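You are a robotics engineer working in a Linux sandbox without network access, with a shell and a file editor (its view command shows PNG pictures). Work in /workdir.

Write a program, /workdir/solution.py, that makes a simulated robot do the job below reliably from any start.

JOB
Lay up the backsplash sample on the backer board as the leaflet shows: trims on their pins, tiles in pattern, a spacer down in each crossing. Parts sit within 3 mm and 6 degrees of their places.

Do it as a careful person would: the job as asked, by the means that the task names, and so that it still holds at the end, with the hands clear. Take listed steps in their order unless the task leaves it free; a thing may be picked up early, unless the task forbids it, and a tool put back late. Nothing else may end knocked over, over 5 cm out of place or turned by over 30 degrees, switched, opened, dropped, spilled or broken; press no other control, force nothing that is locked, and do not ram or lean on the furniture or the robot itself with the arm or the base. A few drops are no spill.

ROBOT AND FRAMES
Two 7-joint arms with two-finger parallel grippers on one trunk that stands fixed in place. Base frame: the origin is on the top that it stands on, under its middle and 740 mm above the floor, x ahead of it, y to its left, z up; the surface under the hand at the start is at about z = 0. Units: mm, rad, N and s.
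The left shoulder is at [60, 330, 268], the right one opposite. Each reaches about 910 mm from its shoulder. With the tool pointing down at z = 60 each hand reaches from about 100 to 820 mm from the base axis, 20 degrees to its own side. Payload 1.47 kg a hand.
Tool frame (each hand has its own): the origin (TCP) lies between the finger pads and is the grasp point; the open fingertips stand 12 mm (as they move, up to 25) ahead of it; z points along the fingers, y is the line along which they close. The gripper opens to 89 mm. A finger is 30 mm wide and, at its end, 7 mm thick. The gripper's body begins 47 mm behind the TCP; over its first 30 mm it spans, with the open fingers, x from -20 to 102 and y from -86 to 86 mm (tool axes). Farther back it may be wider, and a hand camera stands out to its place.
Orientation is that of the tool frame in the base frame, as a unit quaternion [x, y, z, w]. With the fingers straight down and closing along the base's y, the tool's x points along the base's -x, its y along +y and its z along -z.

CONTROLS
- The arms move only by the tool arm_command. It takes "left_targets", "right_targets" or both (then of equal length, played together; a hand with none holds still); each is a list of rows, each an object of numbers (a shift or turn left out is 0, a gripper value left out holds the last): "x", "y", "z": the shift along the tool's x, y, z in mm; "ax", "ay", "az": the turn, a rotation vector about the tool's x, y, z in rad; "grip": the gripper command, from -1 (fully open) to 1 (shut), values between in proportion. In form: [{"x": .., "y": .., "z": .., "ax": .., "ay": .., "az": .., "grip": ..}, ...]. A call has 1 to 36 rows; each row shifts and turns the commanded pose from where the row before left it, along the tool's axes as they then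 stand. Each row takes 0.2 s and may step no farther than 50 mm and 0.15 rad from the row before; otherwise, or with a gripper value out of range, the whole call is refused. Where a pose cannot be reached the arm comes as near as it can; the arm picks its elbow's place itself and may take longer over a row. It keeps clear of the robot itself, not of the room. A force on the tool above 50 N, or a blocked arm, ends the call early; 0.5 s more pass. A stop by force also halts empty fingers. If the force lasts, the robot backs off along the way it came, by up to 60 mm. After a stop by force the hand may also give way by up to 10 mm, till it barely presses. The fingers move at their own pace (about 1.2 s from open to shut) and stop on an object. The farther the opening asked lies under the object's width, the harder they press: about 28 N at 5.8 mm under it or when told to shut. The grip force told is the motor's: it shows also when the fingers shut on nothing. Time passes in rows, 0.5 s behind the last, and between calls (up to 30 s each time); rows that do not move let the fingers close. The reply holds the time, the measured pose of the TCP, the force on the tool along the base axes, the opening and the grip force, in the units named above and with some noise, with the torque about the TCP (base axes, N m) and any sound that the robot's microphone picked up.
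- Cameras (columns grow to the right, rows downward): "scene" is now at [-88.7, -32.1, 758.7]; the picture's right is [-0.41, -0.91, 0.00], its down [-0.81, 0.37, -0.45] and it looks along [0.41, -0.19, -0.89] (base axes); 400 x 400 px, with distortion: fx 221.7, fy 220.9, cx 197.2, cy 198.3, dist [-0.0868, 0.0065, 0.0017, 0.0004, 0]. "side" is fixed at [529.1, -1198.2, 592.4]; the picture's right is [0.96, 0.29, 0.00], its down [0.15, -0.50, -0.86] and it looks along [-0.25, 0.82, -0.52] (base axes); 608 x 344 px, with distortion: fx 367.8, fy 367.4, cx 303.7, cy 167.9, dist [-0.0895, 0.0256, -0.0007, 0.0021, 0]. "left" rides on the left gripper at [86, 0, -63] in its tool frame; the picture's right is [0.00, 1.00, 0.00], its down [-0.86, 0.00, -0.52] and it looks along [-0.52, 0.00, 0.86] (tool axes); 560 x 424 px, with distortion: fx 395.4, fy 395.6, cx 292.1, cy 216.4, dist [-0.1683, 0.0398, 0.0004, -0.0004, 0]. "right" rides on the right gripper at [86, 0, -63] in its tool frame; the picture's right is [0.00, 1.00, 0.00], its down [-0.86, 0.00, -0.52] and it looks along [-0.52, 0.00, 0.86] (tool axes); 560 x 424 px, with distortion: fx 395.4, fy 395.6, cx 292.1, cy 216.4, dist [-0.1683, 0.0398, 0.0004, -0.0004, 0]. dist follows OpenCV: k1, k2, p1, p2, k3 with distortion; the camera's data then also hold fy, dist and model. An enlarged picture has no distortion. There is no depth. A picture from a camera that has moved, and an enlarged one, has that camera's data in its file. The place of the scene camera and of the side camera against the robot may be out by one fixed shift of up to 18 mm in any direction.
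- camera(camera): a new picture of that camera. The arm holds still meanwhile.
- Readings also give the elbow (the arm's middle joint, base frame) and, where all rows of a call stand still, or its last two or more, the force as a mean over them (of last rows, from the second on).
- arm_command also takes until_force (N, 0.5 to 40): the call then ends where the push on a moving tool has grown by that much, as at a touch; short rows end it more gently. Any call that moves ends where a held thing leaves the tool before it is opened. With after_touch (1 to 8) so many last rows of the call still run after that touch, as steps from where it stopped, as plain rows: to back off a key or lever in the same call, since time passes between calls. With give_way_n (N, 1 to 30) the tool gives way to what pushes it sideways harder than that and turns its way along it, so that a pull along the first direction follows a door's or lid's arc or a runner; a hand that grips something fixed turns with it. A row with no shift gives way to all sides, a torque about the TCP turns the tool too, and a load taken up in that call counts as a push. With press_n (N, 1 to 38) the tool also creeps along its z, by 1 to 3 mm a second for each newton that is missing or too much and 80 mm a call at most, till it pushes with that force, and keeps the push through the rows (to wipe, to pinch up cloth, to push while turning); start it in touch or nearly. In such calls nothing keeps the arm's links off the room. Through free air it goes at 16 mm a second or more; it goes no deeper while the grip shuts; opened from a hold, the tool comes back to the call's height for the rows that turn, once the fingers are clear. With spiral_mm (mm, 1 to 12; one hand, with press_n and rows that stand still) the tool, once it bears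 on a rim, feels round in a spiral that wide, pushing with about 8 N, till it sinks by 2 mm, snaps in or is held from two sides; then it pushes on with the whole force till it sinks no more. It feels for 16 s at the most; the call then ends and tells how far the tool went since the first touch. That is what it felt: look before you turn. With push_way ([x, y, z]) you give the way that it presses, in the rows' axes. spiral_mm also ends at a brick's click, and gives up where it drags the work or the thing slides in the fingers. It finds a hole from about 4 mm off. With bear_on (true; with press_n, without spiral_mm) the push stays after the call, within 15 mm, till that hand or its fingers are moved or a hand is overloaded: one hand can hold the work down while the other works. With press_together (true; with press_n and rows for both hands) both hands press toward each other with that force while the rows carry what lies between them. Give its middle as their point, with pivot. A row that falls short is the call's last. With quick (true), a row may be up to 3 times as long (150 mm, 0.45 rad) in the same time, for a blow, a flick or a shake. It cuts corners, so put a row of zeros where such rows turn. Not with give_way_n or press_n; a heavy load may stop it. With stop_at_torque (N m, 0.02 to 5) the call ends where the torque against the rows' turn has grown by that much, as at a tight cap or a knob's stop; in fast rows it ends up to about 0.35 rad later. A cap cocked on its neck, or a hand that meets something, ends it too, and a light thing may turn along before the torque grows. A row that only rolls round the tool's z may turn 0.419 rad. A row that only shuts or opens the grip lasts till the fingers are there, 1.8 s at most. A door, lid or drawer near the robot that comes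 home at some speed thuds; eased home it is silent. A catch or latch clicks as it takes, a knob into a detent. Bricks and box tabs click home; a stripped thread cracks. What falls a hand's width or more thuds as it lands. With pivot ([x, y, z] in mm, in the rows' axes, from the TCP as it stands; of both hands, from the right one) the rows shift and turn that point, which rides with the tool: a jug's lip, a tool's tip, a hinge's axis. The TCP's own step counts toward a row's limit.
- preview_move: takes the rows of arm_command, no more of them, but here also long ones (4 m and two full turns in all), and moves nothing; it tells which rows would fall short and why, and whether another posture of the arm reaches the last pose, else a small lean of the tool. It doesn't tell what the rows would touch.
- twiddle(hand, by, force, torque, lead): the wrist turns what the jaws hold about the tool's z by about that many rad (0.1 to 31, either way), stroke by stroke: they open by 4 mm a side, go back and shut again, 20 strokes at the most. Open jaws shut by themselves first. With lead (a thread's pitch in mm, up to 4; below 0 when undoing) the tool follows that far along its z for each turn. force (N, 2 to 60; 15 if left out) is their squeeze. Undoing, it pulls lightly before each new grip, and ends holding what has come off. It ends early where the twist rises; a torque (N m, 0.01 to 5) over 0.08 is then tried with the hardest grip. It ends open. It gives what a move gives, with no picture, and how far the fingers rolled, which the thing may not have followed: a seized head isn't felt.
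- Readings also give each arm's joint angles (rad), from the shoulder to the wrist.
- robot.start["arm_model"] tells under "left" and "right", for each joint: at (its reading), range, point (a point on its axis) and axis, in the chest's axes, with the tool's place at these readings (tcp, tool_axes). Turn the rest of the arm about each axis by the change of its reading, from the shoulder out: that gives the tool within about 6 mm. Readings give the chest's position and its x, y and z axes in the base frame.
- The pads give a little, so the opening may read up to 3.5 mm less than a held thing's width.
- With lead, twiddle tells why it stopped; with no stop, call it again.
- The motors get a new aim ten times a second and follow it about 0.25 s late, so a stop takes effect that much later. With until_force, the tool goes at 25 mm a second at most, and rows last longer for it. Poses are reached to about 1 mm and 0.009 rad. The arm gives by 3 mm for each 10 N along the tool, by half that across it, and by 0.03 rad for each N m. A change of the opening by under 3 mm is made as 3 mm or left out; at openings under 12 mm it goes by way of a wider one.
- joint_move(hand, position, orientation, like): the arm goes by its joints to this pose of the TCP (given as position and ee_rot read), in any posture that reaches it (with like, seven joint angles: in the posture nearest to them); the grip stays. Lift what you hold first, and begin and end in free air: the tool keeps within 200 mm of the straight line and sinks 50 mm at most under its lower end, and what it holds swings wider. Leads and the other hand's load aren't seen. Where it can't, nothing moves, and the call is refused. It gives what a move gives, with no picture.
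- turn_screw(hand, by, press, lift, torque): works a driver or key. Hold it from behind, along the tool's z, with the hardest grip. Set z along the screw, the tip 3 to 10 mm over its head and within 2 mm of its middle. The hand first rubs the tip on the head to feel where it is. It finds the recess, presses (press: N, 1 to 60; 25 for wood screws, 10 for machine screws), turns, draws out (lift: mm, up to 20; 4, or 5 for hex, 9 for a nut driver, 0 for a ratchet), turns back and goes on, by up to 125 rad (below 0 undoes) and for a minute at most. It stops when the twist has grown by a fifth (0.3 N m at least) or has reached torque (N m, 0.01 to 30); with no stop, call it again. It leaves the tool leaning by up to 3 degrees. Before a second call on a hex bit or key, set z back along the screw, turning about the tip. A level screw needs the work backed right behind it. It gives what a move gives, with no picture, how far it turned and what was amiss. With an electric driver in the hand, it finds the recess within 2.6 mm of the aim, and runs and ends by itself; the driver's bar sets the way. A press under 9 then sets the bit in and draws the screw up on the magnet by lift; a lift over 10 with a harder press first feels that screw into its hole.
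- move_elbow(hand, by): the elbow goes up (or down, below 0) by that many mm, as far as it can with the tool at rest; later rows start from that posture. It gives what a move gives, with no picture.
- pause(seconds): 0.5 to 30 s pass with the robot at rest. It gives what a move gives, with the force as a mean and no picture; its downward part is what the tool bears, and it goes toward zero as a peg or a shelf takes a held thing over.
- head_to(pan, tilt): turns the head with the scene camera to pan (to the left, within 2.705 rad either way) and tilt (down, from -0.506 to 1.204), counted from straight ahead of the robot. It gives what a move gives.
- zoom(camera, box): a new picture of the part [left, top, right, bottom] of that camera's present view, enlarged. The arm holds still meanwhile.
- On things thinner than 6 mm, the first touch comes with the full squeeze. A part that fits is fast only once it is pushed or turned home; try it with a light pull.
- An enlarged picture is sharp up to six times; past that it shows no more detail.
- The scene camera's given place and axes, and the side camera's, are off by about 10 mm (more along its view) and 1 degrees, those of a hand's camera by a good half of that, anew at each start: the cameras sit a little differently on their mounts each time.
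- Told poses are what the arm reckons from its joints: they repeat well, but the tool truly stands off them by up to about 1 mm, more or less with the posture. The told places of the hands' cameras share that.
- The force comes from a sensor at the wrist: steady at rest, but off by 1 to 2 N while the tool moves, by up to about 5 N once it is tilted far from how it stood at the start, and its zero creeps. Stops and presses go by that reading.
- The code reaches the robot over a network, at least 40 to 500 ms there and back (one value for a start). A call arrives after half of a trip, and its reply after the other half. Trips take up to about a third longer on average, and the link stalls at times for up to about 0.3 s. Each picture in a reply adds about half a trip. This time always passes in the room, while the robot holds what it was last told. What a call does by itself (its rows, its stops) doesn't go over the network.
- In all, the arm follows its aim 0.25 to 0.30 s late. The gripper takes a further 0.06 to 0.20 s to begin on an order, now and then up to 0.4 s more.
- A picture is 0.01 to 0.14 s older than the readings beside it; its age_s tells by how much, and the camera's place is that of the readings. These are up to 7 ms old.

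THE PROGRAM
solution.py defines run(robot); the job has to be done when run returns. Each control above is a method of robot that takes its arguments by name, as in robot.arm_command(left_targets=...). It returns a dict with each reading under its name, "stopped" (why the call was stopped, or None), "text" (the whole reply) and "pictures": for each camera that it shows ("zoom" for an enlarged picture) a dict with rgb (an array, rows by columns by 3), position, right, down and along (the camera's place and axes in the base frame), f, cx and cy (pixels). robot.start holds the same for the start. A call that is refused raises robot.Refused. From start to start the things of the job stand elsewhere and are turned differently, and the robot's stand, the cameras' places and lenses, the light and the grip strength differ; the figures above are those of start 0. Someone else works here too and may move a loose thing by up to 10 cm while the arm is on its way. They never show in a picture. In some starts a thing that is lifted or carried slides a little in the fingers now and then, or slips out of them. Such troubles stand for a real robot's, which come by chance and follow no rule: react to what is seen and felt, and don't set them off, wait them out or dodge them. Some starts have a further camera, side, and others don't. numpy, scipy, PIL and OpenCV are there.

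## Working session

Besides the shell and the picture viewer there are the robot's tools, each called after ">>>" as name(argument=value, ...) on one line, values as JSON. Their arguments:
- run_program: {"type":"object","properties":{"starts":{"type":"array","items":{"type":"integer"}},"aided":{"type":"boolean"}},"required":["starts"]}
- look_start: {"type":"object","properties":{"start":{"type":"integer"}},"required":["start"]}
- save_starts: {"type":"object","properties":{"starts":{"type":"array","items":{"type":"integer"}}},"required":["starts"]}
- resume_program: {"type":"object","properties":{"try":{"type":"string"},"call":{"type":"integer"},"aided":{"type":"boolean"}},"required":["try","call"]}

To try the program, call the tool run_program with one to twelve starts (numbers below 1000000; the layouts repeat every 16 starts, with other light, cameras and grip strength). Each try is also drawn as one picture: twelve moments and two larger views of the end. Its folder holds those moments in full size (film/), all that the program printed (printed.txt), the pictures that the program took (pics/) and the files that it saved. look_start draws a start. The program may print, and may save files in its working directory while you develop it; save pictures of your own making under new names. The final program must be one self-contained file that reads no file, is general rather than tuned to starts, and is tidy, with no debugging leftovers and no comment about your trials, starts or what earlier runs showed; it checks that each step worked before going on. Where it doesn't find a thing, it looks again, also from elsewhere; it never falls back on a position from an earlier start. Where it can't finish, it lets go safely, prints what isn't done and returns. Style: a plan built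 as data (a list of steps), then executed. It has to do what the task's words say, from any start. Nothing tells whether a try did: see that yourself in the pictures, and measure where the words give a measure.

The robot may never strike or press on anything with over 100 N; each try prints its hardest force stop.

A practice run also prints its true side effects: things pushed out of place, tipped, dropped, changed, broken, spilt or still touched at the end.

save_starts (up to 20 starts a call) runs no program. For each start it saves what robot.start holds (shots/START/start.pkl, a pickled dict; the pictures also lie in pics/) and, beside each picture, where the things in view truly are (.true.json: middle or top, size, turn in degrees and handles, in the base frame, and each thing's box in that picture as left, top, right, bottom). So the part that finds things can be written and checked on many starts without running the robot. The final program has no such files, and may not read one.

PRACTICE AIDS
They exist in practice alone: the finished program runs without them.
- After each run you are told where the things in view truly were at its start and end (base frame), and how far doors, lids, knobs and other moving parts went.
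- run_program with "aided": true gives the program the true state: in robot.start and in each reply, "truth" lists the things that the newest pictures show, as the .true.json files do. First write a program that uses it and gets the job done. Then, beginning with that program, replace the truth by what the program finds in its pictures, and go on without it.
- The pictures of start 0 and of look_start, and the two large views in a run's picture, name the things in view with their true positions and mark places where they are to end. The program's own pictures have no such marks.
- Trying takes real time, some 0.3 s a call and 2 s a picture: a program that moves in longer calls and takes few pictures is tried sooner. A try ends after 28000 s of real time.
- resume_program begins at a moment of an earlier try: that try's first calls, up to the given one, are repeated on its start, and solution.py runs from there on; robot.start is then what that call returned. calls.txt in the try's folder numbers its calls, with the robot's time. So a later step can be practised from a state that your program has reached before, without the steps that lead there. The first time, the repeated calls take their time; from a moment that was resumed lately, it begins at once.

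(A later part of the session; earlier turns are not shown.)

```bash
cd /workdir && cat src/p4_arm.py src/p5_mover.py
```

```text
# ---------------------------------------------------------------------------------------- arms

WIDEST = 88.9
FINGER_THICKNESS = 7.7
WRIST_LENGTH = 247.0                # from the TCP back to the sixth joint
UPRIGHT_WRIST = 0.0
FLIPPED_WRISTS = (2.8, -2.8)        # angles of the fifth joint with which the hand gets close to its base
UPPER_ARM = (*((along, 0, 50) for along in range(0, 251, 50)), *((along, 75, 50) for along in (0, 55, 110)))
FOREARM = (*((back, 0, 52) for back in range(0, 351, 50)), (0, -52, 40), (50, -52, 36), (100, -35, 36))
HEAD_POST = (box(56, 38, 0, 125).at(pose(-30)), box(62, 35, 0, 860).at(pose(-70)))


def fingertip(opening):
    """How far the fingertips stand ahead of the TCP."""
    return np.interp(opening, (0, 15, 33, 50, 67, 89), (24.6, 25.6, 25.3, 23.5, 20, 13))


def finger_shapes(opening):
    """The two fingers in the tool's frame, a little larger than they are."""
    tip = fingertip(opening)
    layers = ((12, 10, tip + 1.5), (17, 17, tip - 14), (17, 32, -47))
    return [Solid(np.vstack([lattice((-x, x), side * (opening / 2 + np.array([-1.2, y])), (z,))
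                             for x, y, z in layers])) for side in (-1, 1)]


def hand_balls(opening):
    """Balls (x, y, z, radius) in the tool's frame that fill the gripper and its camera."""
    tip, y = fingertip(opening), opening / 2
    finger = [(x, y + 4, tip - 4, 4) for x in (-9, -3, 3, 9)]
    finger += [ball for x in (-7, 7) for ball in ((x, y + 7.5, tip - 16, 7), (x, y + 7, tip - 24, 9))]
    finger += [(0, y + 13, tip - 48, 19), (0, max(y + 18, 40), -62, 24), (0, 22, -105, 38)]
    body = [(86, 0, -68, 23), (84, 0, -80, 20), (55, 0, -90, 28), (-40, 0, -96, 24), (-40, 0, -114, 24),
            (0, -48, -172, 16), (0, 0, -150, 42), (0, 0, -195, 42), (0, 0, -247, 48)]
    return np.array([(x, side * y, z, r) for x, y, z, r in finger for side in (-1, 1)] + body)


class Arm:
    """One arm: its kinematics, its latest readings and its moves."""

    def __init__(self, robot, side):
        self.robot, self.side = robot, side
        model = robot.start["arm_model"][side]
        chest = frame_of(robot.start["chest position"], robot.start["chest axes"])
        self.zero, self.limits = np.array(model["at"]), np.array(model["range"])
        self.pivots = apply(chest, model["point"])
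        self.axes = unit(np.array(model["axis"]) @ chest[:3, :3].T)
        self.tool_at_zero = chest @ frame_of(model["tcp"], model["tool_axes"])
        self.screws = np.zeros((7, 4, 4))
        self.screws[:, :3, :3] = np.cross(np.eye(3), self.axes[:, None])
        self.screws[:, :3, 3] = np.cross(self.pivots, self.axes)
        self.base = self.pivots[0, :2]
        self.sense = np.sign(self.axes[0, 2])
        self.column = np.array([(*self.base, 30 + 40 * k, r) for k, r in enumerate((90, 90, 78, 76, 72, 64, 56))])
        self.column_shape = drum((70, -1), (66, 40), (62, 330)).at(pose(*self.base))
        self.mount = np.eye(4)                          # the camera's true place from its told one
        self.grey = np.log([118, 110, 98])              # the board as this camera shows it
        self.board = None                               # the board as this arm reckons it
        self.read(robot.start)
        self.aim = self.tool                            # the commanded pose, which rows go on from
        self.rest = self.angles                         # its posture while the other arm works
        self.trail = []                                 # postures that it came by, as a way back

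    # Kinematics.

    def links(self, angles):
        turn = (np.asarray(angles) - self.zero)[..., None, None]
        frames = np.eye(4) + np.sin(turn) * self.screws + (1 - np.cos(turn)) * (self.screws @ self.screws)
        for k in range(1, 7):
            frames[..., k, :, :] = frames[..., k - 1, :, :] @ frames[..., k, :, :]
        return frames

    def joint_places(self, frames):
        return np.einsum("...kij,kj->...ki", frames[..., :3, :3], self.pivots) + frames[..., :3, 3]

    def tool_at(self, angles):
        return self.links(angles)[..., 6, :, :] @ self.tool_at_zero

    def solve(self, goal, angles, still=()):
        """The nearest joint angles that reach the goal without moving the joints named in still."""
        angles = np.array(angles, float)
        for _ in range(30):
            frames = self.links(angles)
            tool = frames[6] @ self.tool_at_zero
            error = np.concatenate([(goal - tool)[:3, 3] / 300,
                                    cv2.Rodrigues(goal[:3, :3] @ tool[:3, :3].T)[0].ravel()])
            if norm(error) < 1e-3:
                return angles
            axes = np.einsum("kij,kj->ki", frames[:, :3, :3], self.axes)
            slope = np.hstack([np.cross(axes, tool[:3, 3] - self.joint_places(frames)) / 300, axes])
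            slope[list(still)] = 0
            move = slope @ np.linalg.solve(slope.T @ slope + 1e-4 * np.eye(6), error)
            angles += move * min(1, 0.4 / np.abs(move).max())
        return None

    def allows(self, angles):
        return angles is not None and (np.abs(angles - self.limits.mean(axis=1))
                                       < np.ptp(self.limits, axis=1) / 2 - 0.025).all()

    def polar(self, frame):
        x, y = frame[:2, 3] - self.base
        return np.hypot(x, y), np.arctan2(y, x)

    def polar_pose(self, radius, bearing, z, yaw):
        x, y = self.base + radius * np.array([np.cos(bearing), np.sin(bearing)])
        return pose(x, y, z, yaw) @ FINGERS_DOWN

    def posture(self, goal, wrist):
        """Joint angles for the goal with the elbow up and the fifth joint at the given angle."""
        bearing = self.polar(goal)[1]
        roll = wrap(self.sense * (bearing - heading(goal)) + wrist)
        bend = 1.2 if wrist == UPRIGHT_WRIST else -0.5
        angles = self.solve(goal, (self.sense * bearing, 0, 0, 2.0, wrist, bend, roll), still=(4,))
        if angles is not None:
            angles[6] = wrap(angles[6])
        return angles if self.allows(angles) else None

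    def track(self, path, angles):
        """The postures that the arm goes through along a path, or None if it cannot."""
        postures = []
        for goal in path:
            free = self.solve(goal, angles)
            angles = free if self.allows(free) else self.solve(goal, angles, still=(4,))
            if not self.allows(angles):
                return None
            postures.append(angles)
        return np.array(postures)

    def paths(self, start, end, angles):
        """Ways for the tool between two poses, swinging round the arm's base where they are long."""
        (r0, b0), (r1, b1) = self.polar(start), self.polar(end)
        roll = wrap(angles[6] + self.sense * (b1 - b0 - heading(end) + heading(start))) - angles[6]
        turn = b1 - b0 - self.sense * roll
        if apart(start, end) < 190 and abs(turn) < 0.8:
            yield between(start, end, 30, 0.14)
            return
        for middle in ((r0 + r1) / 2, r0, r1, 200, 450, 620):
            length = np.hypot(abs(r0 - middle) + abs(r1 - middle), max(r0, r1, middle) * (b1 - b0))
            shares = np.linspace(0, 1, int(max(length / 26, abs(turn) / 0.135)) + 2)[1:-1]
            radii = r0 * (1 - shares) ** 3 + 3 * middle * shares * (1 - shares) + r1 * shares ** 3
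            yield [self.polar_pose(radius, b0 + (b1 - b0) * (3 - 2 * share) * share ** 2,
                                   start[2, 3] + (end - start)[2, 3] * share, heading(start) + turn * share)
                   for radius, share in zip(radii, shares)] + [end]

    def link_balls(self, postures):
        """Balls (x, y, z, radius) along the upper arm and the forearm, with their one-sided brackets."""
        frames = self.links(postures)
        _, shoulder, _, elbow, _, wrist, _ = np.moveaxis(self.joint_places(frames), -2, 0)
        axes = self.sense * np.einsum("...kij,kj->k...i", frames[..., :3, :3], self.axes)
        balls = [(shoulder + along * axes[2] + aside * axes[1], radius) for along, aside, radius in UPPER_ARM]
        balls += [(elbow + aside * axes[3], 48) for aside in (-66, -20, 28)]
        balls += [(wrist - back * axes[4] + aside * axes[5], radius) for back, aside, radius in FOREARM]
        return np.stack([np.insert(centre, 3, radius, axis=-1) for centre, radius in balls], axis=-2)

    # Readings and moves.

    def read(self, reply):
        turn = Rotation.from_quat(reply[f"{self.side}_ee_rot"]).as_matrix()
        self.tool = frame_of(reply[f"{self.side}_position"], turn.T)
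        self.angles = np.array(reply[f"{self.side}_joint angles"])
        self.opening = reply[f"{self.side}_width"]
        self.stopped = reply["stopped"]

    def rows(self, path):
        steps = [untwist(inverse(a) @ b) for a, b in zip([self.aim, *path], path)]
        return [dict(zip(("x", "y", "z", "ax", "ay", "az"), map(float, step))) for step in steps]

    def follow(self, stops, step=42.0, opening=None, **options):
        """Move the tool straight from stop to stop.  Tells whether nothing stopped it."""
        path = [self.aim]
        for stop in stops:
            path += between(path[-1], stop, step, 0.145)
        for first in range(1, len(path), 36):
            part = path[first:first + 36]
            rows = self.rows(part)
            if opening is not None:
                rows[0]["grip"] = self.grip_value(opening)
            self.read(self.robot.arm_command(**{f"{self.side}_targets": rows}, **options))
            if self.stopped:
                self.take_up_aim([self.aim, *part])
                return False
            self.aim = part[-1]
        return True

    def take_up_aim(self, path):
        """After a stop, the commanded pose lies on the path as far as the tool got."""
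        dense = [goal for a, b in zip(path, path[1:]) for goal in between(a, b, 0.5, 0.005)]
        gaps = [norm(untwist(inverse(goal) @ self.tool) * (1, 1, 1, 100, 100, 100)) for goal in dense]
        self.aim = dense[np.argmin(gaps)] if min(gaps) < 2.5 else self.tool

    def go(self, *stops, **options):
        """Move the tool through free air, and see that it arrives."""
        goal = stops[-1]
        for way in (stops, [goal]):
            if self.follow(way, **options) and not alike(goal, self.tool, 3, 1.7):      # it may still be on its way
                self.read(self.robot.pause(seconds=1))
            if self.stopped:
                break
            if alike(goal, self.tool, 3, 1.7):
                return
            self.aim = self.tool
            if not alike(goal, self.tool, 15, 6):
                break
        raise Setback(f"the {self.side} hand did not get where it was sent")

    def gets_along(self, stops, **options):
        try:
            self.go(*stops, **options)
        except Setback:
            return False
        return True

    def go_exactly(self, goal):
        """Go to the goal, and make up for it if the tool comes to rest beside it."""
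        self.go(goal)
        off = self.tool[:2, 3] - goal[:2, 3]
        if norm(off) > 0.6:
            self.aim = pose(*off * 0.7) @ self.aim
            self.go(goal)

    def feel_down(self, by, force, slowly=3):
        """Lower the tool, the last bit slowly, till it meets something.  Tells how far short of by it stopped."""
        goal = raised(self.aim, -by)
        path = between(self.aim, raised(goal, min(slowly, by - 0.5)), 3.5, 1)
        self.follow(path + between(path[-1], goal, 1.51, 1), step=3.6, until_force=force)
        return self.tool[2, 3] - goal[2, 3]

    @staticmethod
    def grip_value(opening):
        return float(np.clip(1 - 2 * opening / WIDEST, -1, 1))

    def set_opening(self, opening):
        self.read(self.robot.arm_command(**{f"{self.side}_targets": [{"grip": self.grip_value(opening)}]}))

    def reaches(self, legs):
        """Ask the robot whether it can take the tool along the legs of a route."""
        path, ends = sum(legs, []), np.cumsum([len(leg) for leg in legs]) - 1
        picks = np.union1d(ends, np.linspace(0, ends[-1], 37 - len(legs)).round().astype(int))
        reply = self.robot.preview_move(**{f"{self.side}_targets": self.rows([path[k] for k in picks])})
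        return "fall short" not in reply["text"]

    def swing(self, angles, goal):
        """Go by the joints to the goal, in the given posture.  Tells whether that worked."""
        turn = Rotation.from_matrix(goal[:3, :3]).as_quat()
        try:
            self.read(self.robot.joint_move(hand=self.side, position=goal[:3, 3].tolist(),
                                            orientation=turn.tolist(), like=np.asarray(angles).tolist()))
        except self.robot.Refused:
            return False
        arrived = not self.stopped and norm((self.tool - goal)[:3, 3]) < 3
        self.aim = goal if arrived else self.tool
        return arrived and np.abs(self.angles - angles).max() < 0.5

    def picture(self):
        return Picture(self.robot.camera(camera=self.side)["pictures"][self.side], self)


# ------------------------------------------------------------------------------ motion planning

TALLEST = 290.0             # nothing on the bench stands higher
SAFE_HEIGHT = 350.0         # of the TCP
LOOK_HEIGHT = 100.0
CARRY_HEIGHT = 45.0         # of a carried part's underside
RELEASE = 4.0               # the fingers open by this much to let a part go
LOOK, GRASP, LIFT, CARRY, HOVER, SEAT = range(6)        # the stops of a route that moves a part


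def carried_along(frames, balls):
    """Where balls that ride with a frame are for each of its poses."""
    centres = np.einsum("...ij,bj->...bi", frames[..., :3, :3], balls[:, :3]) + frames[..., None, :3, 3]
    return np.concatenate([centres, np.broadcast_to(balls[:, 3:], (*centres.shape[:-1], 1))], axis=-1)


def gap(moving, fixed):
    """The least gap between two sets of balls, for each pose of the moving set."""
    return (norm(moving[:, :, None, :3] - fixed[:, :3]) - moving[..., 3:] - fixed[:, 3]).min(axis=(1, 2))


@dataclass
class Route:
    """One of the ways to do a manoeuvre: tool poses to pass, and what the hand does on them."""
    stops: list
    opening: float
    cost: float = 0.0
    arm: Arm = None             # None leaves the choice free
    part: Part = None           # the part that the fingers may touch
    hold: np.ndarray = None     # the tool in the part's frame, if the part is carried
    turn: float = 0.0           # which of the part's like turns it is set down in
    legs: list = field(default_factory=list)

    def balls(self, stop):
        """The hand and its load on the way to a stop."""
        if self.hold is None or stop <= LIFT:
            return hand_balls(self.opening)
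        if stop == SEAT:
            return hand_balls(self.part.kind.width + RELEASE)
        half = self.part.kind.body.half
        spans = [np.linspace(-h + 7, h - 7, int(h / 8) + 1) for h in half[:2]]
        centres = apply(inverse(self.hold), lattice(*spans, (10,)))
        return np.vstack([hand_balls(self.part.kind.width), np.c_[centres, np.full(len(centres), 10)]])


class Mover:
    """Moves one arm at a time clear of the bench's things, with the other one parked."""

    def __init__(self, robot):
        self.arms = [Arm(robot, side) for side in ("left", "right")]
        self.active = None
        self.tall = list(HEAD_POST)
        self.worktop = None         # the area known to hold nothing but the board and the parts

    def low_things(self, but=None):
        return []

    def add_to_worktop(self, points):
        known = [] if self.worktop is None else self.worktop.points[self.worktop.vertices]
        self.worktop = ConvexHull([*known, *points[:, :2]])

    def off_worktop(self, points):
        """How far the points lie outside the worktop; below zero inside it."""
        if self.worktop is None:
            return np.full(points.shape[:-1], np.inf)
        return (points[..., :2] @ self.worktop.equations[:, :2].T + self.worktop.equations[:, 2]).max(axis=-1)

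    def other(self, arm):
        return self.arms[1 - self.arms.index(arm)]

    def hand_slack(self, hand, spare):
        """The room that the hand's balls have left at each pose: to tall things, and to low ones."""
        centres, radii = hand[..., :3], hand[..., 3]
        tall = [(solid.distance(centres) - radii).min(axis=1) - 6 for solid in self.tall]
        tall += [gap(hand, arm.column) for arm in self.arms]
        low = [centres[..., 2] - np.clip(2.2 * (self.off_worktop(centres) - 60), 0.5, TALLEST)]
        if (centres[..., 2] - radii).min() < 50:
            low += [solid.distance(centres) for solid in self.low_things(spare)]
        return np.min(tall, axis=0), (np.min(low, axis=0) - radii).min(axis=1)

    def slack(self, arm, postures, balls, spare=None):
        """The room that the whole arm has left in each posture, with the other arm at its rest."""
        hand, links = carried_along(arm.tool_at(postures), balls), arm.link_balls(postures)
        tall, low = self.hand_slack(hand, spare)
        room = [solid.distance(links[..., :3]) - 10 for solid in self.tall]
        room.append(links[..., 2] - np.clip(110 + self.off_worktop(links), 45, 110))
        other = self.other(arm)
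        resting = np.vstack([other.link_balls(other.rest),
                             carried_along(other.tool_at(other.rest), hand_balls(WIDEST))])
        return np.min([tall, (np.min(room, axis=0) - links[..., 3]).min(axis=1),
                       gap(links, resting) - 20, gap(hand, resting) - 20], axis=0), low

    def swings_clear(self, arm, start, end, margin):
        """Whether a move by the joints is free, with the margin away from its ends."""
        postures = np.linspace(start, end, int(np.abs(end - start).max() / 0.05) + 2)
        tall, low = self.slack(arm, postures, hand_balls(arm.opening))
        places = arm.tool_at(postures)[:, :3, 3]
        from_ends = np.minimum(norm(places - places[0]), norm(places - places[-1]))
        needed = margin * np.minimum(from_ends / 100, 1) + min(tall[0], low[0], 0) - 0.1
        sunk = min(places[0, 2], places[-1, 2]) - places[:, 2].min()
        return (np.minimum(tall, low) >= needed).all() and sunk < 45

    @staticmethod
    def postures_round(arm, posture, sideways):
        """Postures above a given one and, if so wished, beside it."""
        tool = arm.tool_at(posture)
        radius, bearing = arm.polar(tool)
        radii = np.unique([radius, *np.clip([radius - 100, radius + 130], 300, 530)])
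        places = [(r, bearing, z) for z in (SAFE_HEIGHT + 20, 300, 210, 130) if z > tool[2, 3] for r in radii]
        places += [(r, bearing + aside / r, tool[2, 3] + 20) for r in radii for aside in (-150, -60, 60, 150) if sideways]
        ways = [arm.solve(arm.polar_pose(*place, heading(tool)), posture, still=(4,)) for place in places]
        ways += [arm.posture(arm.polar_pose(r, bearing, SAFE_HEIGHT + 25, yaw), UPRIGHT_WRIST)
                 for r, yaw in ((np.clip(radius, 300, 530), heading(tool)), (330, bearing))]
        return [way for way in ways if arm.allows(way)]

    def chain(self, arm, end):
        """The shortest list of postures by which the arm can swing to the end, or None."""
        for margin, sideways in ((25, False), (6, False), (6, True)):
            chains, unreached = [[arm.angles]], None
            for chain in chains:
                if self.swings_clear(arm, chain[-1], end, margin):
                    return [*chain, end]
                if unreached is None:
                    unreached = [way for each in (arm.angles, end) for way in self.postures_round(arm, each, sideways)]
                    unreached += arm.trail[-8:] * sideways
                free = [self.swings_clear(arm, chain[-1], way, margin) for way in unreached]
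                chains += [[*chain, way] for way in itertools.compress(unreached, free)]
                unreached = [way for way, reached in zip(unreached, free) if not reached]
        return None

    def travel(self, arm, angles, goal):
        """Take the empty hand to the goal by the joints.  Tells whether that worked."""
        chain = self.chain(arm, angles)
        if chain is None:
            return False
        arm.trail += chain
        postures = []
        for start, end in zip(chain, chain[1:]):
            postures += list(np.linspace(start, end, int(abs(end[0] - start[0]) / 1.3) + 2)[1:])
        return all(arm.swing(posture, arm.tool_at(posture)) for posture in postures[:-1]) and arm.swing(angles, goal)

    def withdraw(self, arm, height=LOOK_HEIGHT):
        if arm.aim[2, 3] < height - 5:
            arm.gets_along([at_height(arm.aim, height)])

    def park(self, arm):
        self.withdraw(arm)
        for bearing in np.sign(arm.base[1]) * np.radians((95, 75, 115)):
            goal = arm.polar_pose(400, bearing, SAFE_HEIGHT + 50, bearing)
            if self.travel(arm, arm.posture(goal, UPRIGHT_WRIST), goal):
                arm.rest = arm.angles
                return True
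        return False

    def trace(self, arm, angles, route, from_here):
        """Go through a route in thought.  Gives its legs as lists of poses, or None."""
        legs = []
        for stop, (start, end) in enumerate(zip([arm.aim, *route.stops], route.stops)):
            if stop == 0 and not from_here:
                paths = [[end]]
            else:
                paths = arm.paths(start, end, angles)
            for path in paths:
                postures = arm.track(path, angles)
                if postures is not None and np.min(self.slack(arm, postures, route.balls(stop), route.part)) >= 0:
                    break
            else:
                return None
            legs.append(path)
            angles = postures[-1]
        return legs

    def candidates(self, routes):
        """Routes with an arm and a wrist (None: as it stands), the most comfortable first."""
        ranked = []
        for route in routes:
            wrists = [stop @ pose(z=-WRIST_LENGTH) for stop in route.stops]
            farthest = 728 + 100 * max(tilt(stop) for stop in route.stops)
            for arm in [route.arm] if route.arm else self.arms:
                radii, bearings = np.transpose([arm.polar(wrist) for wrist in wrists])
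                if radii.min() < 110 or radii.max() > farthest or np.abs(bearings).max() > 2.9:
                    continue
                cost = route.cost + 2 * (arm is not self.active) + max(radii.max() - 640, 0) / 50
                cramped = max(260 - radii.min(), 0) / 25
                first = route.stops[0]
                if (arm is self.active and apart(first, arm.aim) < 130 and abs((first - arm.aim)[2, 3]) < 130
                        and abs(wrap(heading(first) - heading(arm.aim))) < 0.8):
                    ranked.append((cost - 1.5 + min(cramped, 1), route, arm, None))
                if radii.min() > 195:
                    twisted = np.abs(wrap(bearings - [heading(stop) for stop in route.stops])).max()
                    ranked.append((cost + cramped + max(twisted - 2.4, 0), route, arm, UPRIGHT_WRIST))
                if radii.max() < 570 and first[2, 3] < 260:
                    ranked += [(cost + 4, route, arm, wrist) for wrist in FLIPPED_WRISTS]
        return [entry[1:] for entry in sorted(ranked, key=lambda entry: entry[0])]

    def ways(self, routes):
        """The routes that can be done, each with its arm and first posture, best first."""
        fitting = {}
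        for route, arm, wrist in self.candidates(routes):
            if id(route) not in fitting:
                fitting[id(route)] = all(
                    np.min(self.hand_slack(carried_along(stop[None], route.balls(k)), route.part)) >= 0
                    for k, stop in enumerate(route.stops))
            if not fitting[id(route)]:
                continue
            angles = arm.angles if wrist is None else arm.posture(route.stops[0], wrist)
            legs = angles is not None and self.trace(arm, angles, route, wrist is None)
            if legs:
                yield replace(route, arm=arm, legs=legs), None if wrist is None else angles

    def possible(self, routes):
        return next(self.ways(routes), None) is not None

    def enter(self, routes):
        """Bring a hand to the first stop of the best route.  Gives that route, or None."""
        for route, angles in itertools.islice(self.ways(routes), 8):
            arm = route.arm
            if self.active not in (None, arm) and not self.park(self.active):
                raise Setback("an arm cannot be parked")
            self.active = arm
            if angles is None:
                arm.trail.append(arm.angles)
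                arrived = arm.gets_along(route.legs[0], opening=route.opening)
            else:
                self.withdraw(arm, min(LOOK_HEIGHT, route.stops[0][2, 3]))
                if abs(arm.opening - route.opening) > 4:
                    arm.set_opening(route.opening)
                arrived = self.travel(arm, angles, route.stops[0])
            if arrived and abs(arm.opening - route.opening) > 4:
                arm.set_opening(route.opening)
            if arrived and (len(route.legs) == 1 or arm.reaches(route.legs[1:])):
                return route
        return None
```

```bash
cd /workdir && cat src/p6_bench.py
```

```text
# ---------------------------------------------------------------------------- knowing the bench

SURVEY_HEIGHT = 315.0
LYING_FLAT = spread(8, 8, 0.5, 0.2, 0.2, 8)
PROPPED_UP = spread(8, 8, 3, 5, 4, 8)


class Bench(Mover):
    """Finds the board, the leaflet and the loose parts, and keeps track of them."""

    def __init__(self, robot):
        super().__init__(robot)
        self.board = None
        self.leaflet = None
        self.loose = []
        self.laid = {}              # step: its part's pose in the board's frame
        self.viewpoints = []
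        self.cells = None           # points all over the bench round the board
        self.is_table = None        # at which of them the table's wood has been seen
        self.is_surveyed = False

    def low_things(self, but=None):
        solids = [part.solid for part in self.loose if part is not but]
        return solids + self.board_solids(self.board) if self.board is not None else solids

    def board_solids(self, board):
        laid = [step.kind.body.at(board @ at) for step, at in self.laid.items()]
        return [SLAB.at(board), BATTEN.at(board), *laid]

    def spacer_solids(self):
        laid = [SPACER.body.at(self.board @ at) for step, at in self.laid.items() if step.kind is SPACER]
        return laid + [part.solid for part in self.loose if part.kind.is_spacer]

    def on_board(self, part):
        return SLAB.at(self.board).distance(apply(at_height(level(part.at), 1), part.kind.footprint(-3))).min() == 0

    @staticmethod
    def ground(points, solids):
        """The height of the highest of the solids under each point."""
        middle = points.mean(axis=0)
        reach = norm(points - middle).max() + 40
        return np.max([np.zeros(len(points)),
                       *(solid.top(points) for solid in solids if solid.distance(middle) < reach)], axis=0)

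    def resting(self, kind, at, solids):
        """The pose in which a part comes to rest at this place, on the table and the solids."""
        spots = kind.footprint(-2)
        heights = self.ground(apply(level(at), spots), solids)
        if np.ptp(heights) < 1:
            return at_height(level(at), heights.max())
        rise_x, rise_y, z = linprog((0, 0, 1), -(spots + (0, 0, 1)), -heights, bounds=(None, None)).x
        return at_height(level(at), z) @ twist([0, 0, 0, *np.arctan([rise_y, -rise_x]), 0])

    def screens(self):
        """The tall things that stand in the way of a view."""
        solids = [*HEAD_POST, *(arm.column_shape for arm in self.arms)]
        return solids if self.leaflet is None else [*solids, LEAFLET_SHAPE.at(self.leaflet)]

    # Choosing views.

    def look_at(self, points, height, weights=None, arm=None, yaw=None):
        """Take a picture, from a place not used before, that shows as many of the points as can be."""
        weights = np.ones(len(points)) if weights is None else weights
        points, weights = points[weights > 0], weights[weights > 0]
        yaws = np.arange(12) * PI / 6 if yaw is None else yaw + np.array([-0.6, -0.3, 0, 0.3, 0.6])
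        lows, highs = points.min(axis=0) - 250, points.max(axis=0) + 250
        places = lattice(*(np.arange(lows[k], highs[k], height / 6 + 10) for k in (0, 1)), yaws)
        radii = [norm(places[:, :2] - each.base) for each in ([arm] if arm else self.arms)]
        places = places[np.any([(radius > 230) & (radius < 740 - height / 3.3) for radius in radii], axis=0)]
        places = places[places[:, 0] > -80]
        for used_by, used in self.viewpoints:
            if arm in (None, used_by) and abs(used[2, 3] - height) < 40:
                places = places[(norm(places[:, :2] - used[:2, 3]) > 70)
                                | (np.abs(wrap(places[:, 2] - heading(used))) > 0.7)]
        ahead = np.stack([np.cos(places[:, 2]), np.sin(places[:, 2])], axis=1)
        aside, eyes, drop = ahead[:, ::-1] * (-1, 1), places[:, :2] + 86 * ahead, height + 64
        back = ((eyes * ahead).sum(axis=1)[:, None] - ahead @ points[:, :2].T) / drop
        side = np.abs((eyes * aside).sum(axis=1)[:, None] - aside @ points[:, :2].T) / drop
        worth = np.clip(np.minimum(np.minimum(back * 10, (1 - back) * 6), (0.58 + 0.3 * back - side) * 6), 0, 1)
        routes = []
        for k in np.argsort(worth @ weights)[::-1][:250]:
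            hidden = np.any([solid.hides((*eyes[k], drop), points) for solid in self.screens()], axis=0)
            tool = pose(*places[k, :2], height, places[k, 2]) @ FINGERS_DOWN
            routes.append(Route([tool], WIDEST, -(worth[k] * ~hidden) @ weights, arm))
        best = min((route.cost for route in routes), default=0)
        route = self.enter([replace(route, cost=-12 * route.cost / best) for route in routes if route.cost < 0])
        if route is None:
            return None
        self.viewpoints.append((route.arm, route.stops[0]))
        return route.arm.picture()

    def sweep(self, points, height, weights=None, most=16):
        """Pictures from one place after another till all the points have been seen."""
        weights = np.ones(len(points)) if weights is None else weights.copy()
        for _ in range(most):
            picture = self.look_at(points, height, weights) if weights.max() > 0.05 else None
            if picture is None:
                return
            yield picture
            shown = [picture.shows(points + shift, self.screens()) & (norm(points - picture.eye) < 1.5 * picture.eye[2])
                     for shift in lattice((-25, 25), (-25, 25), (0,))]
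            weights *= np.where(np.all(shown, axis=0), 0, np.where(np.any(shown, axis=0), 0.3, 0.93))

    # The board.

    def spot_board(self, picture):
        """The board's rough pose in a picture and how sure that is."""
        view = TopView(picture, BOARD_TOP, 5, self.screens())
        grey = has_hue(view.tones, ((-0.14, 0.11), (-0.14, 0.13))) & view.valid
        seeds = cv2.blur((grey | ~view.valid).astype(np.float32), (31, 31)) > (0.0 if self.laid else 0.8)
        seeds &= cv2.blur(grey.astype(np.float32), (61, 61)) > 0.1
        found = view.scan(BOARD_PROBES, NOT_WOOD, seeds, np.arange(0, 2 * PI, 0.05), 0.45)
        return found[0] if found else (None, 0)

    def board_points(self, board):
        return apply(board, lattice(np.linspace(-215, 215, 11), np.linspace(-145, 145, 7), (BOARD_TOP,)))

    def find_board(self):
        front = lattice(np.arange(100, 701, 50), np.arange(-600, 601, 50), (0,))
        weights = np.exp(-(norm(front - (330, 0, 0)) / 500) ** 2)
        for picture in itertools.chain(self.sweep(front, SAFE_HEIGHT, weights), self.sweep(front, SAFE_HEIGHT)):
            board, sureness = self.spot_board(picture)
            for _ in range(2):
                if board is not None and sureness < 0.8:
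                    picture = self.look_at(self.board_points(board), SAFE_HEIGHT)
                    board, sureness = self.spot_board(picture) if picture else (None, 0)
            if sureness > 0.72:
                self.board = board
                return
        raise Setback("the board was not found")

    def fit_board(self, picture, guess, spreads, reach, covers=()):
        """Fit the board together with the parts that are laid on it."""
        bodies, sketch = self.board_solids(np.eye(4)), BOARD_SKETCH
        for body in bodies[2:]:
            sketch = sketch[body.distance(sketch[:, 0]) > 4.5]
        sketch = np.concatenate([sketch] + [placed_sketch(at, laid.kind.model.sketch)
                                            for laid, at in self.laid.items() if laid.kind is not SPACER])
        solids = [*self.screens(), *(solid.grown(3) for solid in (*covers, *(p.solid for p in self.loose)))]
        return picture.fit(Model(sketch, bodies), guess, spreads, reach, solids, pivot=picture.tool)

    def locate_board(self, picture, guess, spreads, reach):
        """Fit the board from a rough guess, and from others round it if that does not agree well."""
        fits = []
        for shift in sorted(lattice(*[(-1.3 * reach, 0, 1.3 * reach)] * 2, (0,)), key=norm):
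            fit = self.fit_board(picture, pose(*shift) @ guess, spreads, reach)
            fits.append(self.fit_board(picture, fit.at, spreads, reach / 2) if fit.support < 0.85 else fit)
            if fits[-1].support > 0.85:
                break
        return max(fits, key=lambda each: each.merit)

    def calibrate(self, arm, views):
        """Work out from pictures of the board how the hand's camera sits, and where the board is."""
        def errors(change):
            board = self.board @ pose(change[6], change[7], 0, change[8])
            return np.concatenate([picture.errors(match, board, picture.told @ twist(own) @ twist(change[:6]))
                                   for (picture, match), own in zip(views, change[9:].reshape(-1, 6))])

        spreads = np.concatenate([spread(6, 6, 8, 0.6, 0.6, 0.6), (15, 15, 0.05),
                                  *[spread(0.5, 0.5, 0.5, 0.08, 0.08, 0.08)] * len(views)])
        change = settle(errors, spreads, 20)
        arm.mount, arm.board = twist(change[:6]), self.board @ pose(change[6], change[7], 0, change[8])

    def learn_camera(self, arm, views, height, yaws):
        """Add views of the board to an arm's calibration.  Gives their pictures."""
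        pictures = []
        for yaw in yaws:
            picture = self.look_at(self.board_points(self.board), height, arm=arm, yaw=yaw)
            if picture is None:
                continue
            pictures.append(picture)
            guess = self.board if arm.board is None else arm.board
            loose = spread(8, 8, 6, 0.8, 0.8, 1.5) / (1 if len(views) < 2 else 2)
            fit = self.locate_board(picture, guess, loose, 16 if len(views) < 2 else 10)
            if fit.hits < 100 or fit.support < 0.7:
                continue
            face = apply(fit.at, lattice(np.linspace(-170, 170, 25), np.linspace(-80, 100, 13), (BOARD_TOP,)))
            face = face[picture.shows(face, self.screens())]
            if not views and len(face):
                arm.grey = arm.grey + np.median(picture.tones(face), axis=0)
            views.append((picture, fit.match))
            self.calibrate(arm, views)
        return pictures

    def register(self, picture, covers=()):
        """The board's pose as this very picture shows it."""
        fit = self.fit_board(picture, picture.arm.board, spread(1.2, 1.2, 0.8, 0.25, 0.25, 0.4), 3.5, covers)
        if fit.support < 0.4 and fit.match.in_view > 25:
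            raise Setback("the board is not where it was")
        return fit.at

    def refind_board(self):
        """Follow the board to where it has been moved."""
        before = self.board
        self.find_board()
        for height, reach in ((SAFE_HEIGHT, 16), (160, 6)):
            self.add_to_worktop(self.board_points(self.board))
            picture = self.look_at(self.board_points(self.board), height)
            fit = picture and self.locate_board(picture, self.board, spread(8, 8, 1, 0.2, 0.2, 3), reach)
            if not fit or fit.support < 0.4:
                self.board = before
                raise Setback("the board was not found again")
            self.board = at_height(level(fit.at), 0)
        for arm in self.arms:
            arm.board = self.board @ inverse(before) @ arm.board

    # The leaflet.

    def find_leaflet(self, pictures):
        """Find the card's lower edge behind the board; from then on the hands may go low."""
        behind = apply(self.board, lattice(np.arange(-340, 341, 40), (170, 210, 250), (0,)))
        yaws = heading(self.board) + np.arange(-0.4, 0.41, 0.02)
        more = (self.look_at(behind, SAFE_HEIGHT, arm=pictures[0].arm) for _ in range(8))
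        fits = []
        for picture in filter(None, itertools.chain(pictures, more)):
            view = TopView(picture, 3, 4, self.screens())
            local = apply(inverse(self.board), view.points)
            seeds = (np.abs(local[..., 0]) < 260) & (np.abs(local[..., 1] - 250) < 110)
            for guess, _ in view.scan(LEAFLET_PROBES, NOT_WOOD, seeds, yaws, 0.5)[:1]:
                fit = picture.fit(CARD_MODEL, guess, spread(10, 5, 0.3, 0.1, 0.1, 2), 14, self.screens())
                corners = picture.shows(apply(fit.at, lattice((-225, 225), (0,), (0,))), self.screens())
                fits.append((fit.merit * (1 + corners.sum()), fit.at))
                behind = apply(fit.at, lattice(np.linspace(-260, 260, 9), (-30, 30), (0,)))
            if fits and fits[-1][0] > 125:
                break
        if not fits:
            raise Setback("the leaflet was not found")
        self.leaflet = max(fits, key=lambda entry: entry[0])[1]
        self.tall += [CARD.at(self.leaflet), CARD_FOOT.at(self.leaflet)]
        self.add_to_worktop(self.board_points(self.board))

    # The loose parts.

    def surroundings(self, kind, guess):
        """The board and the parts other than the one of this kind at the guess; the latter also by themselves."""
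        others = [part for part in self.loose if not part.may_be(kind, guess)]
        others += [Part(step.kind, self.board @ at) for step, at in self.laid.items()]
        return [solid.at(self.board) for solid in (SLAB, BATTEN, *PINS)] + [part.solid for part in others], others

    def sound_fit(self, picture, kind, guess, starts, spreads, known):
        """The best fit from the starts that is well seen, rests on something and has the kind's colour."""
        solids, others = self.surroundings(kind, guess)
        screens = self.screens() + solids
        twins = [part.solid.grown(1.5).as_backdrop() for part in others if part.kind.upright is kind.upright]
        sight = apply(guess, (0, 0, kind.height)) - picture.eye
        starts = [pose(*sight[:2] * (start - guess)[2, 3] / sight[2]) @ start for start in starts]
        for fit in sorted((picture.fit(kind.model, start, spreads, 7, screens + twins) for start in starts),
                          key=lambda each: abs((each.at - guess)[2, 3]) - each.merit):
            if fit.hits < 18 or fit.pinning < 3 or fit.support < (0.55 if fit.at[2, 3] < 1.5 or known else 0.65):
                continue
            underside = apply(fit.at, kind.footprint(-3))
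            sunk = (self.ground(underside, self.board_solids(self.board)) - underside[:, 2]).max()
            afloat = (underside[:, 2] - self.ground(underside, solids)).min()
            if (sunk < (11 if kind is SPACER else 4) and afloat < 4 and tilt(fit.at) < 0.7
                    and (known and kind is not WHITE or self.has_colour(picture, kind, fit.at, screens, known))):
                return fit
        return None

    def propped_poses(self, kind, guess):
        """Poses in which a part near a guessed place may lean on what is round it."""
        solids = self.surroundings(kind, guess)[0]
        if tilt(guess) > 0.02:
            yield guess
        if np.ptp(self.ground(apply(level(guess), kind.footprint(15)), solids)) > 1:
            rest = self.resting(kind, guess, solids)
            yield rest
            for roll, pitch in ((0.25, 0), (0.5, 0), (0, 0.15), (0.25, 0.15), (0.25, -0.15)):
                middle = at_height(level(guess), max(np.sin([abs(pitch), roll]) @ kind.body.half[:2], rest[2, 3]))
                yield from (middle @ twist([0, 0, 0, side * roll, side * pitch, 0]) for side in (-1, 1))

    def measure_lying(self, picture, kind, guess, known):
        """A part that lies flat near a guess, and how well it shows."""
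        def fit_from(changes):
            starts = [at_height(level(guess), floor) @ change for floor in floors for change in changes]
            return self.sound_fit(picture, kind, guess, starts, LYING_FLAT, known)

        heights = self.ground(apply(level(guess), kind.footprint(-2)), self.surroundings(kind, guess)[0]).round()
        floors = {heights.min(), np.median(heights)} if kind.is_spacer else {heights.min()}
        if kind.is_spacer:
            fit = fit_from([pose(yaw=yaw) for yaw in np.arange(0, kind.symmetry, PI / (10 if kind is SPACER else 6))])
        else:
            fit = fit_from([pose()])
            if fit is None or fit.pinning < 8:          # its ends may lie out of reach
                fit = fit_from([pose(x) for x in range(-36, 37, 12)])
        if fit is None:
            return None, -1
        return Part(kind, at_height(level(fit.at), min(floors, key=lambda z: abs(z - fit.at[2, 3])))), fit.support

    def measure_propped(self, picture, kind, guess, known):
        """A part that leans on something near a guess, and how well it shows."""
        starts = [] if kind.is_spacer else self.propped_poses(kind, guess)
        fit = self.sound_fit(picture, kind, guess, starts, PROPPED_UP, known)
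        return (Part(kind, fit.at), fit.support) if fit else (None, -1)

    def measure(self, picture, kind, guess, known):
        """The loose part near a guess, or None.  It counts as fallen or propped only where that clearly shows."""
        kinds = [kind.upright, *(fallen for upright, fallen in FALLEN.items() if upright is kind.upright)]
        best, support = None, -1
        for way, each in itertools.product((self.measure_lying, self.measure_propped), kinds):
            if support < 0.88:
                part, shown = way(picture, each, guess, known)
                if shown > support + 0.12:
                    best, support = part, shown
        return best and replace(best, seen_from=norm(best.at[:3, 3] - picture.eye))

    @staticmethod
    def has_colour(picture, kind, at, solids, known):
        face = apply(at, kind.footprint(-4, kind.height - 14 * kind.is_spacer))
        shown = picture.shows(face, solids)
        if shown.mean() < (0.1 if known else 0.4):
            return False
        tones = picture.tones(face[shown])
        if kind is WHITE:       # the board has its hue, but is darker
            return has_hue(tones, kind.hue).mean() > 0.6 and (at[2, 3] < 1.5 or tones.mean() > 0.2)
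        return has_hue(tones, kind.hue).mean() > 0.25

    def guesses(self, picture):
        """Kinds and rough poses of what looks like parts: on the table, and of lacking kinds on the board."""
        for z, kinds in ((0, KINDS), (15, self.lacking() if self.is_surveyed else ())):
            view = kinds and TopView(picture, z + 10, 2.0, self.screens())
            for kind in kinds:
                for guess in view.guesses(kind):
                    place = guess[:3, 3]
                    from_board = SLAB.at(self.board).distance(place)
                    wanted = from_board < 40 if z else from_board > 0 and norm(self.cells - place).min() < 30
                    if wanted and norm(place - picture.eye) < 1.7 * picture.eye[2]:
                        yield kind, at_height(guess, z + 10 - kind.height if kind is not SPACER else z)

    def is_laid(self, kind, at):
        return any(step.kind.has_shape_of(kind) and apart(at, self.board @ laid) < (18 if step.kind is kind else 8)
                   for step, laid in self.laid.items())

    def note(self, picture, wanted=None):
        """Bring the list of loose parts up to date with a picture, which has to show the wanted part."""
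        shown = picture.shows(self.cells, self.screens() + self.board_solids(self.board))
        self.is_table |= shown & has_hue(picture.tones(self.cells), WOOD_HUE)
        found = []
        for kind, guess in itertools.chain([(wanted.kind, wanted.at)] if wanted else [], self.guesses(picture)):
            if self.is_laid(kind, guess) or any(apart(guess, part.at) < 10 for part in found):
                continue
            fresh = self.measure(picture, kind, guess, wanted is not None and guess is wanted.at)
            if fresh and not (self.is_laid(kind, fresh.at)
                              or any(apart(fresh.at, part.at) < 14 or part.may_be(kind, fresh.at) for part in found)):
                found.append(fresh)
        kind = wanted and wanted.kind
        for part in list(self.loose):
            fresh = [each for each in found if part.may_be(each.kind, each.at)]
            if fresh:
                self.merge(part, fresh[0], part is wanted)
                found.remove(fresh[0])
            elif part is wanted or self.is_gone(picture, part):
                self.loose.remove(part)
        for part in found:
            if not self.on_board(part) or part.kind.upright in self.lacking():
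                self.loose.append(part)
                self.add_to_worktop(apply(part.at, part.kind.footprint(0)))
        if wanted and (wanted not in self.loose or wanted.kind is not kind):
            raise Setback(f"the {kind.name} is not where it was")

    @staticmethod
    def merge(part, fresh, wanted):
        if fresh.kind is GREEN or fresh.seen_from < 220:        # a glint can make green look white from afar
            part.kind = fresh.kind
        if wanted or fresh.seen_from < 1.15 * part.seen_from or apart(fresh.at, part.at) > 5:
            part.at, part.seen_from = turned_like(fresh.at, part.at, part.kind.symmetry), fresh.seen_from

    def is_gone(self, picture, part):
        """Whether the picture has a good view of a part's place, and the part is not there."""
        points = apply(part.at, part.kind.footprint(3, part.kind.height))
        near = norm(part.at[:3, 3] - picture.eye) < min(max(1.1 * part.seen_from, 230), 1.4 * picture.eye[2])
        return (near and picture.shows(points, self.screens() + self.low_things(part)).mean() > 0.9
                and self.measure(picture, part.kind, part.at, False) is None)

    def open_steps(self):
        return [step for step in PLAN if step not in self.laid]

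    def lacking(self):
        needed = [step.kind for step in self.open_steps()]
        have = [part.kind.upright for part in self.loose]
        return [kind for kind in KINDS if have.count(kind) < needed.count(kind)]

    def search(self, kinds, near=None):
        """Look over the bench, first round a place if one is given, till no part of these kinds is lacking."""
        free = np.min([solid.distance(self.cells) for solid in (*self.screens(), SLAB.at(self.board))], axis=0) > 0
        weights = free * np.exp(-(norm(self.cells - self.board[:3, 3]) / 550) ** 2)
        sweeps = [self.sweep(self.cells, height, weights) for height in (SURVEY_HEIGHT, 0.7 * SURVEY_HEIGHT)]
        if near is not None:
            self.viewpoints = []
            around = lattice(np.arange(-120, 121, 30), np.arange(-120, 121, 30), (0,))
            sweeps.insert(0, self.sweep(around[norm(around) < 125] + (*near[:2], 0), 200, most=3))
        pictures = itertools.chain(*sweeps)
        while set(self.lacking()) & set(kinds):
            picture = next(pictures, None)
            if picture is None:
                return
            self.note(picture)

    def survey(self):
        for arm in self.arms:
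            self.withdraw(arm, SAFE_HEIGHT)
        for arm in sorted(self.arms, key=lambda each: -abs(each.polar(each.tool)[1])):
            self.park(arm)
        self.find_board()
        self.cells = apply(self.board, lattice(np.arange(-600, 601, 40), np.arange(-440, 441, 40), (0,)))
        self.is_table = np.zeros(len(self.cells), bool)
        pictures = []
        for arm in sorted(self.arms, key=lambda each: each.polar(self.board)[0]):
            views, outward = [], arm.polar(self.board)[1]
            pictures += self.learn_camera(arm, views, SAFE_HEIGHT, outward + np.array([-1.6, 1.6]))
            if self.leaflet is None:
                self.board = self.board if arm.board is None else arm.board
                self.find_leaflet(list(pictures))
            for height in (160, 230, 160):
                pictures += self.learn_camera(arm, views, height, outward + np.array([2.4, 0.8, -0.8, -2.4]))
                if len(views) > 3:
                    break
            else:
                raise Setback(f"the {arm.side} camera could not be calibrated")
        for picture in pictures:
            self.note(picture)
        self.search(KINDS)
        self.is_surveyed = True
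```

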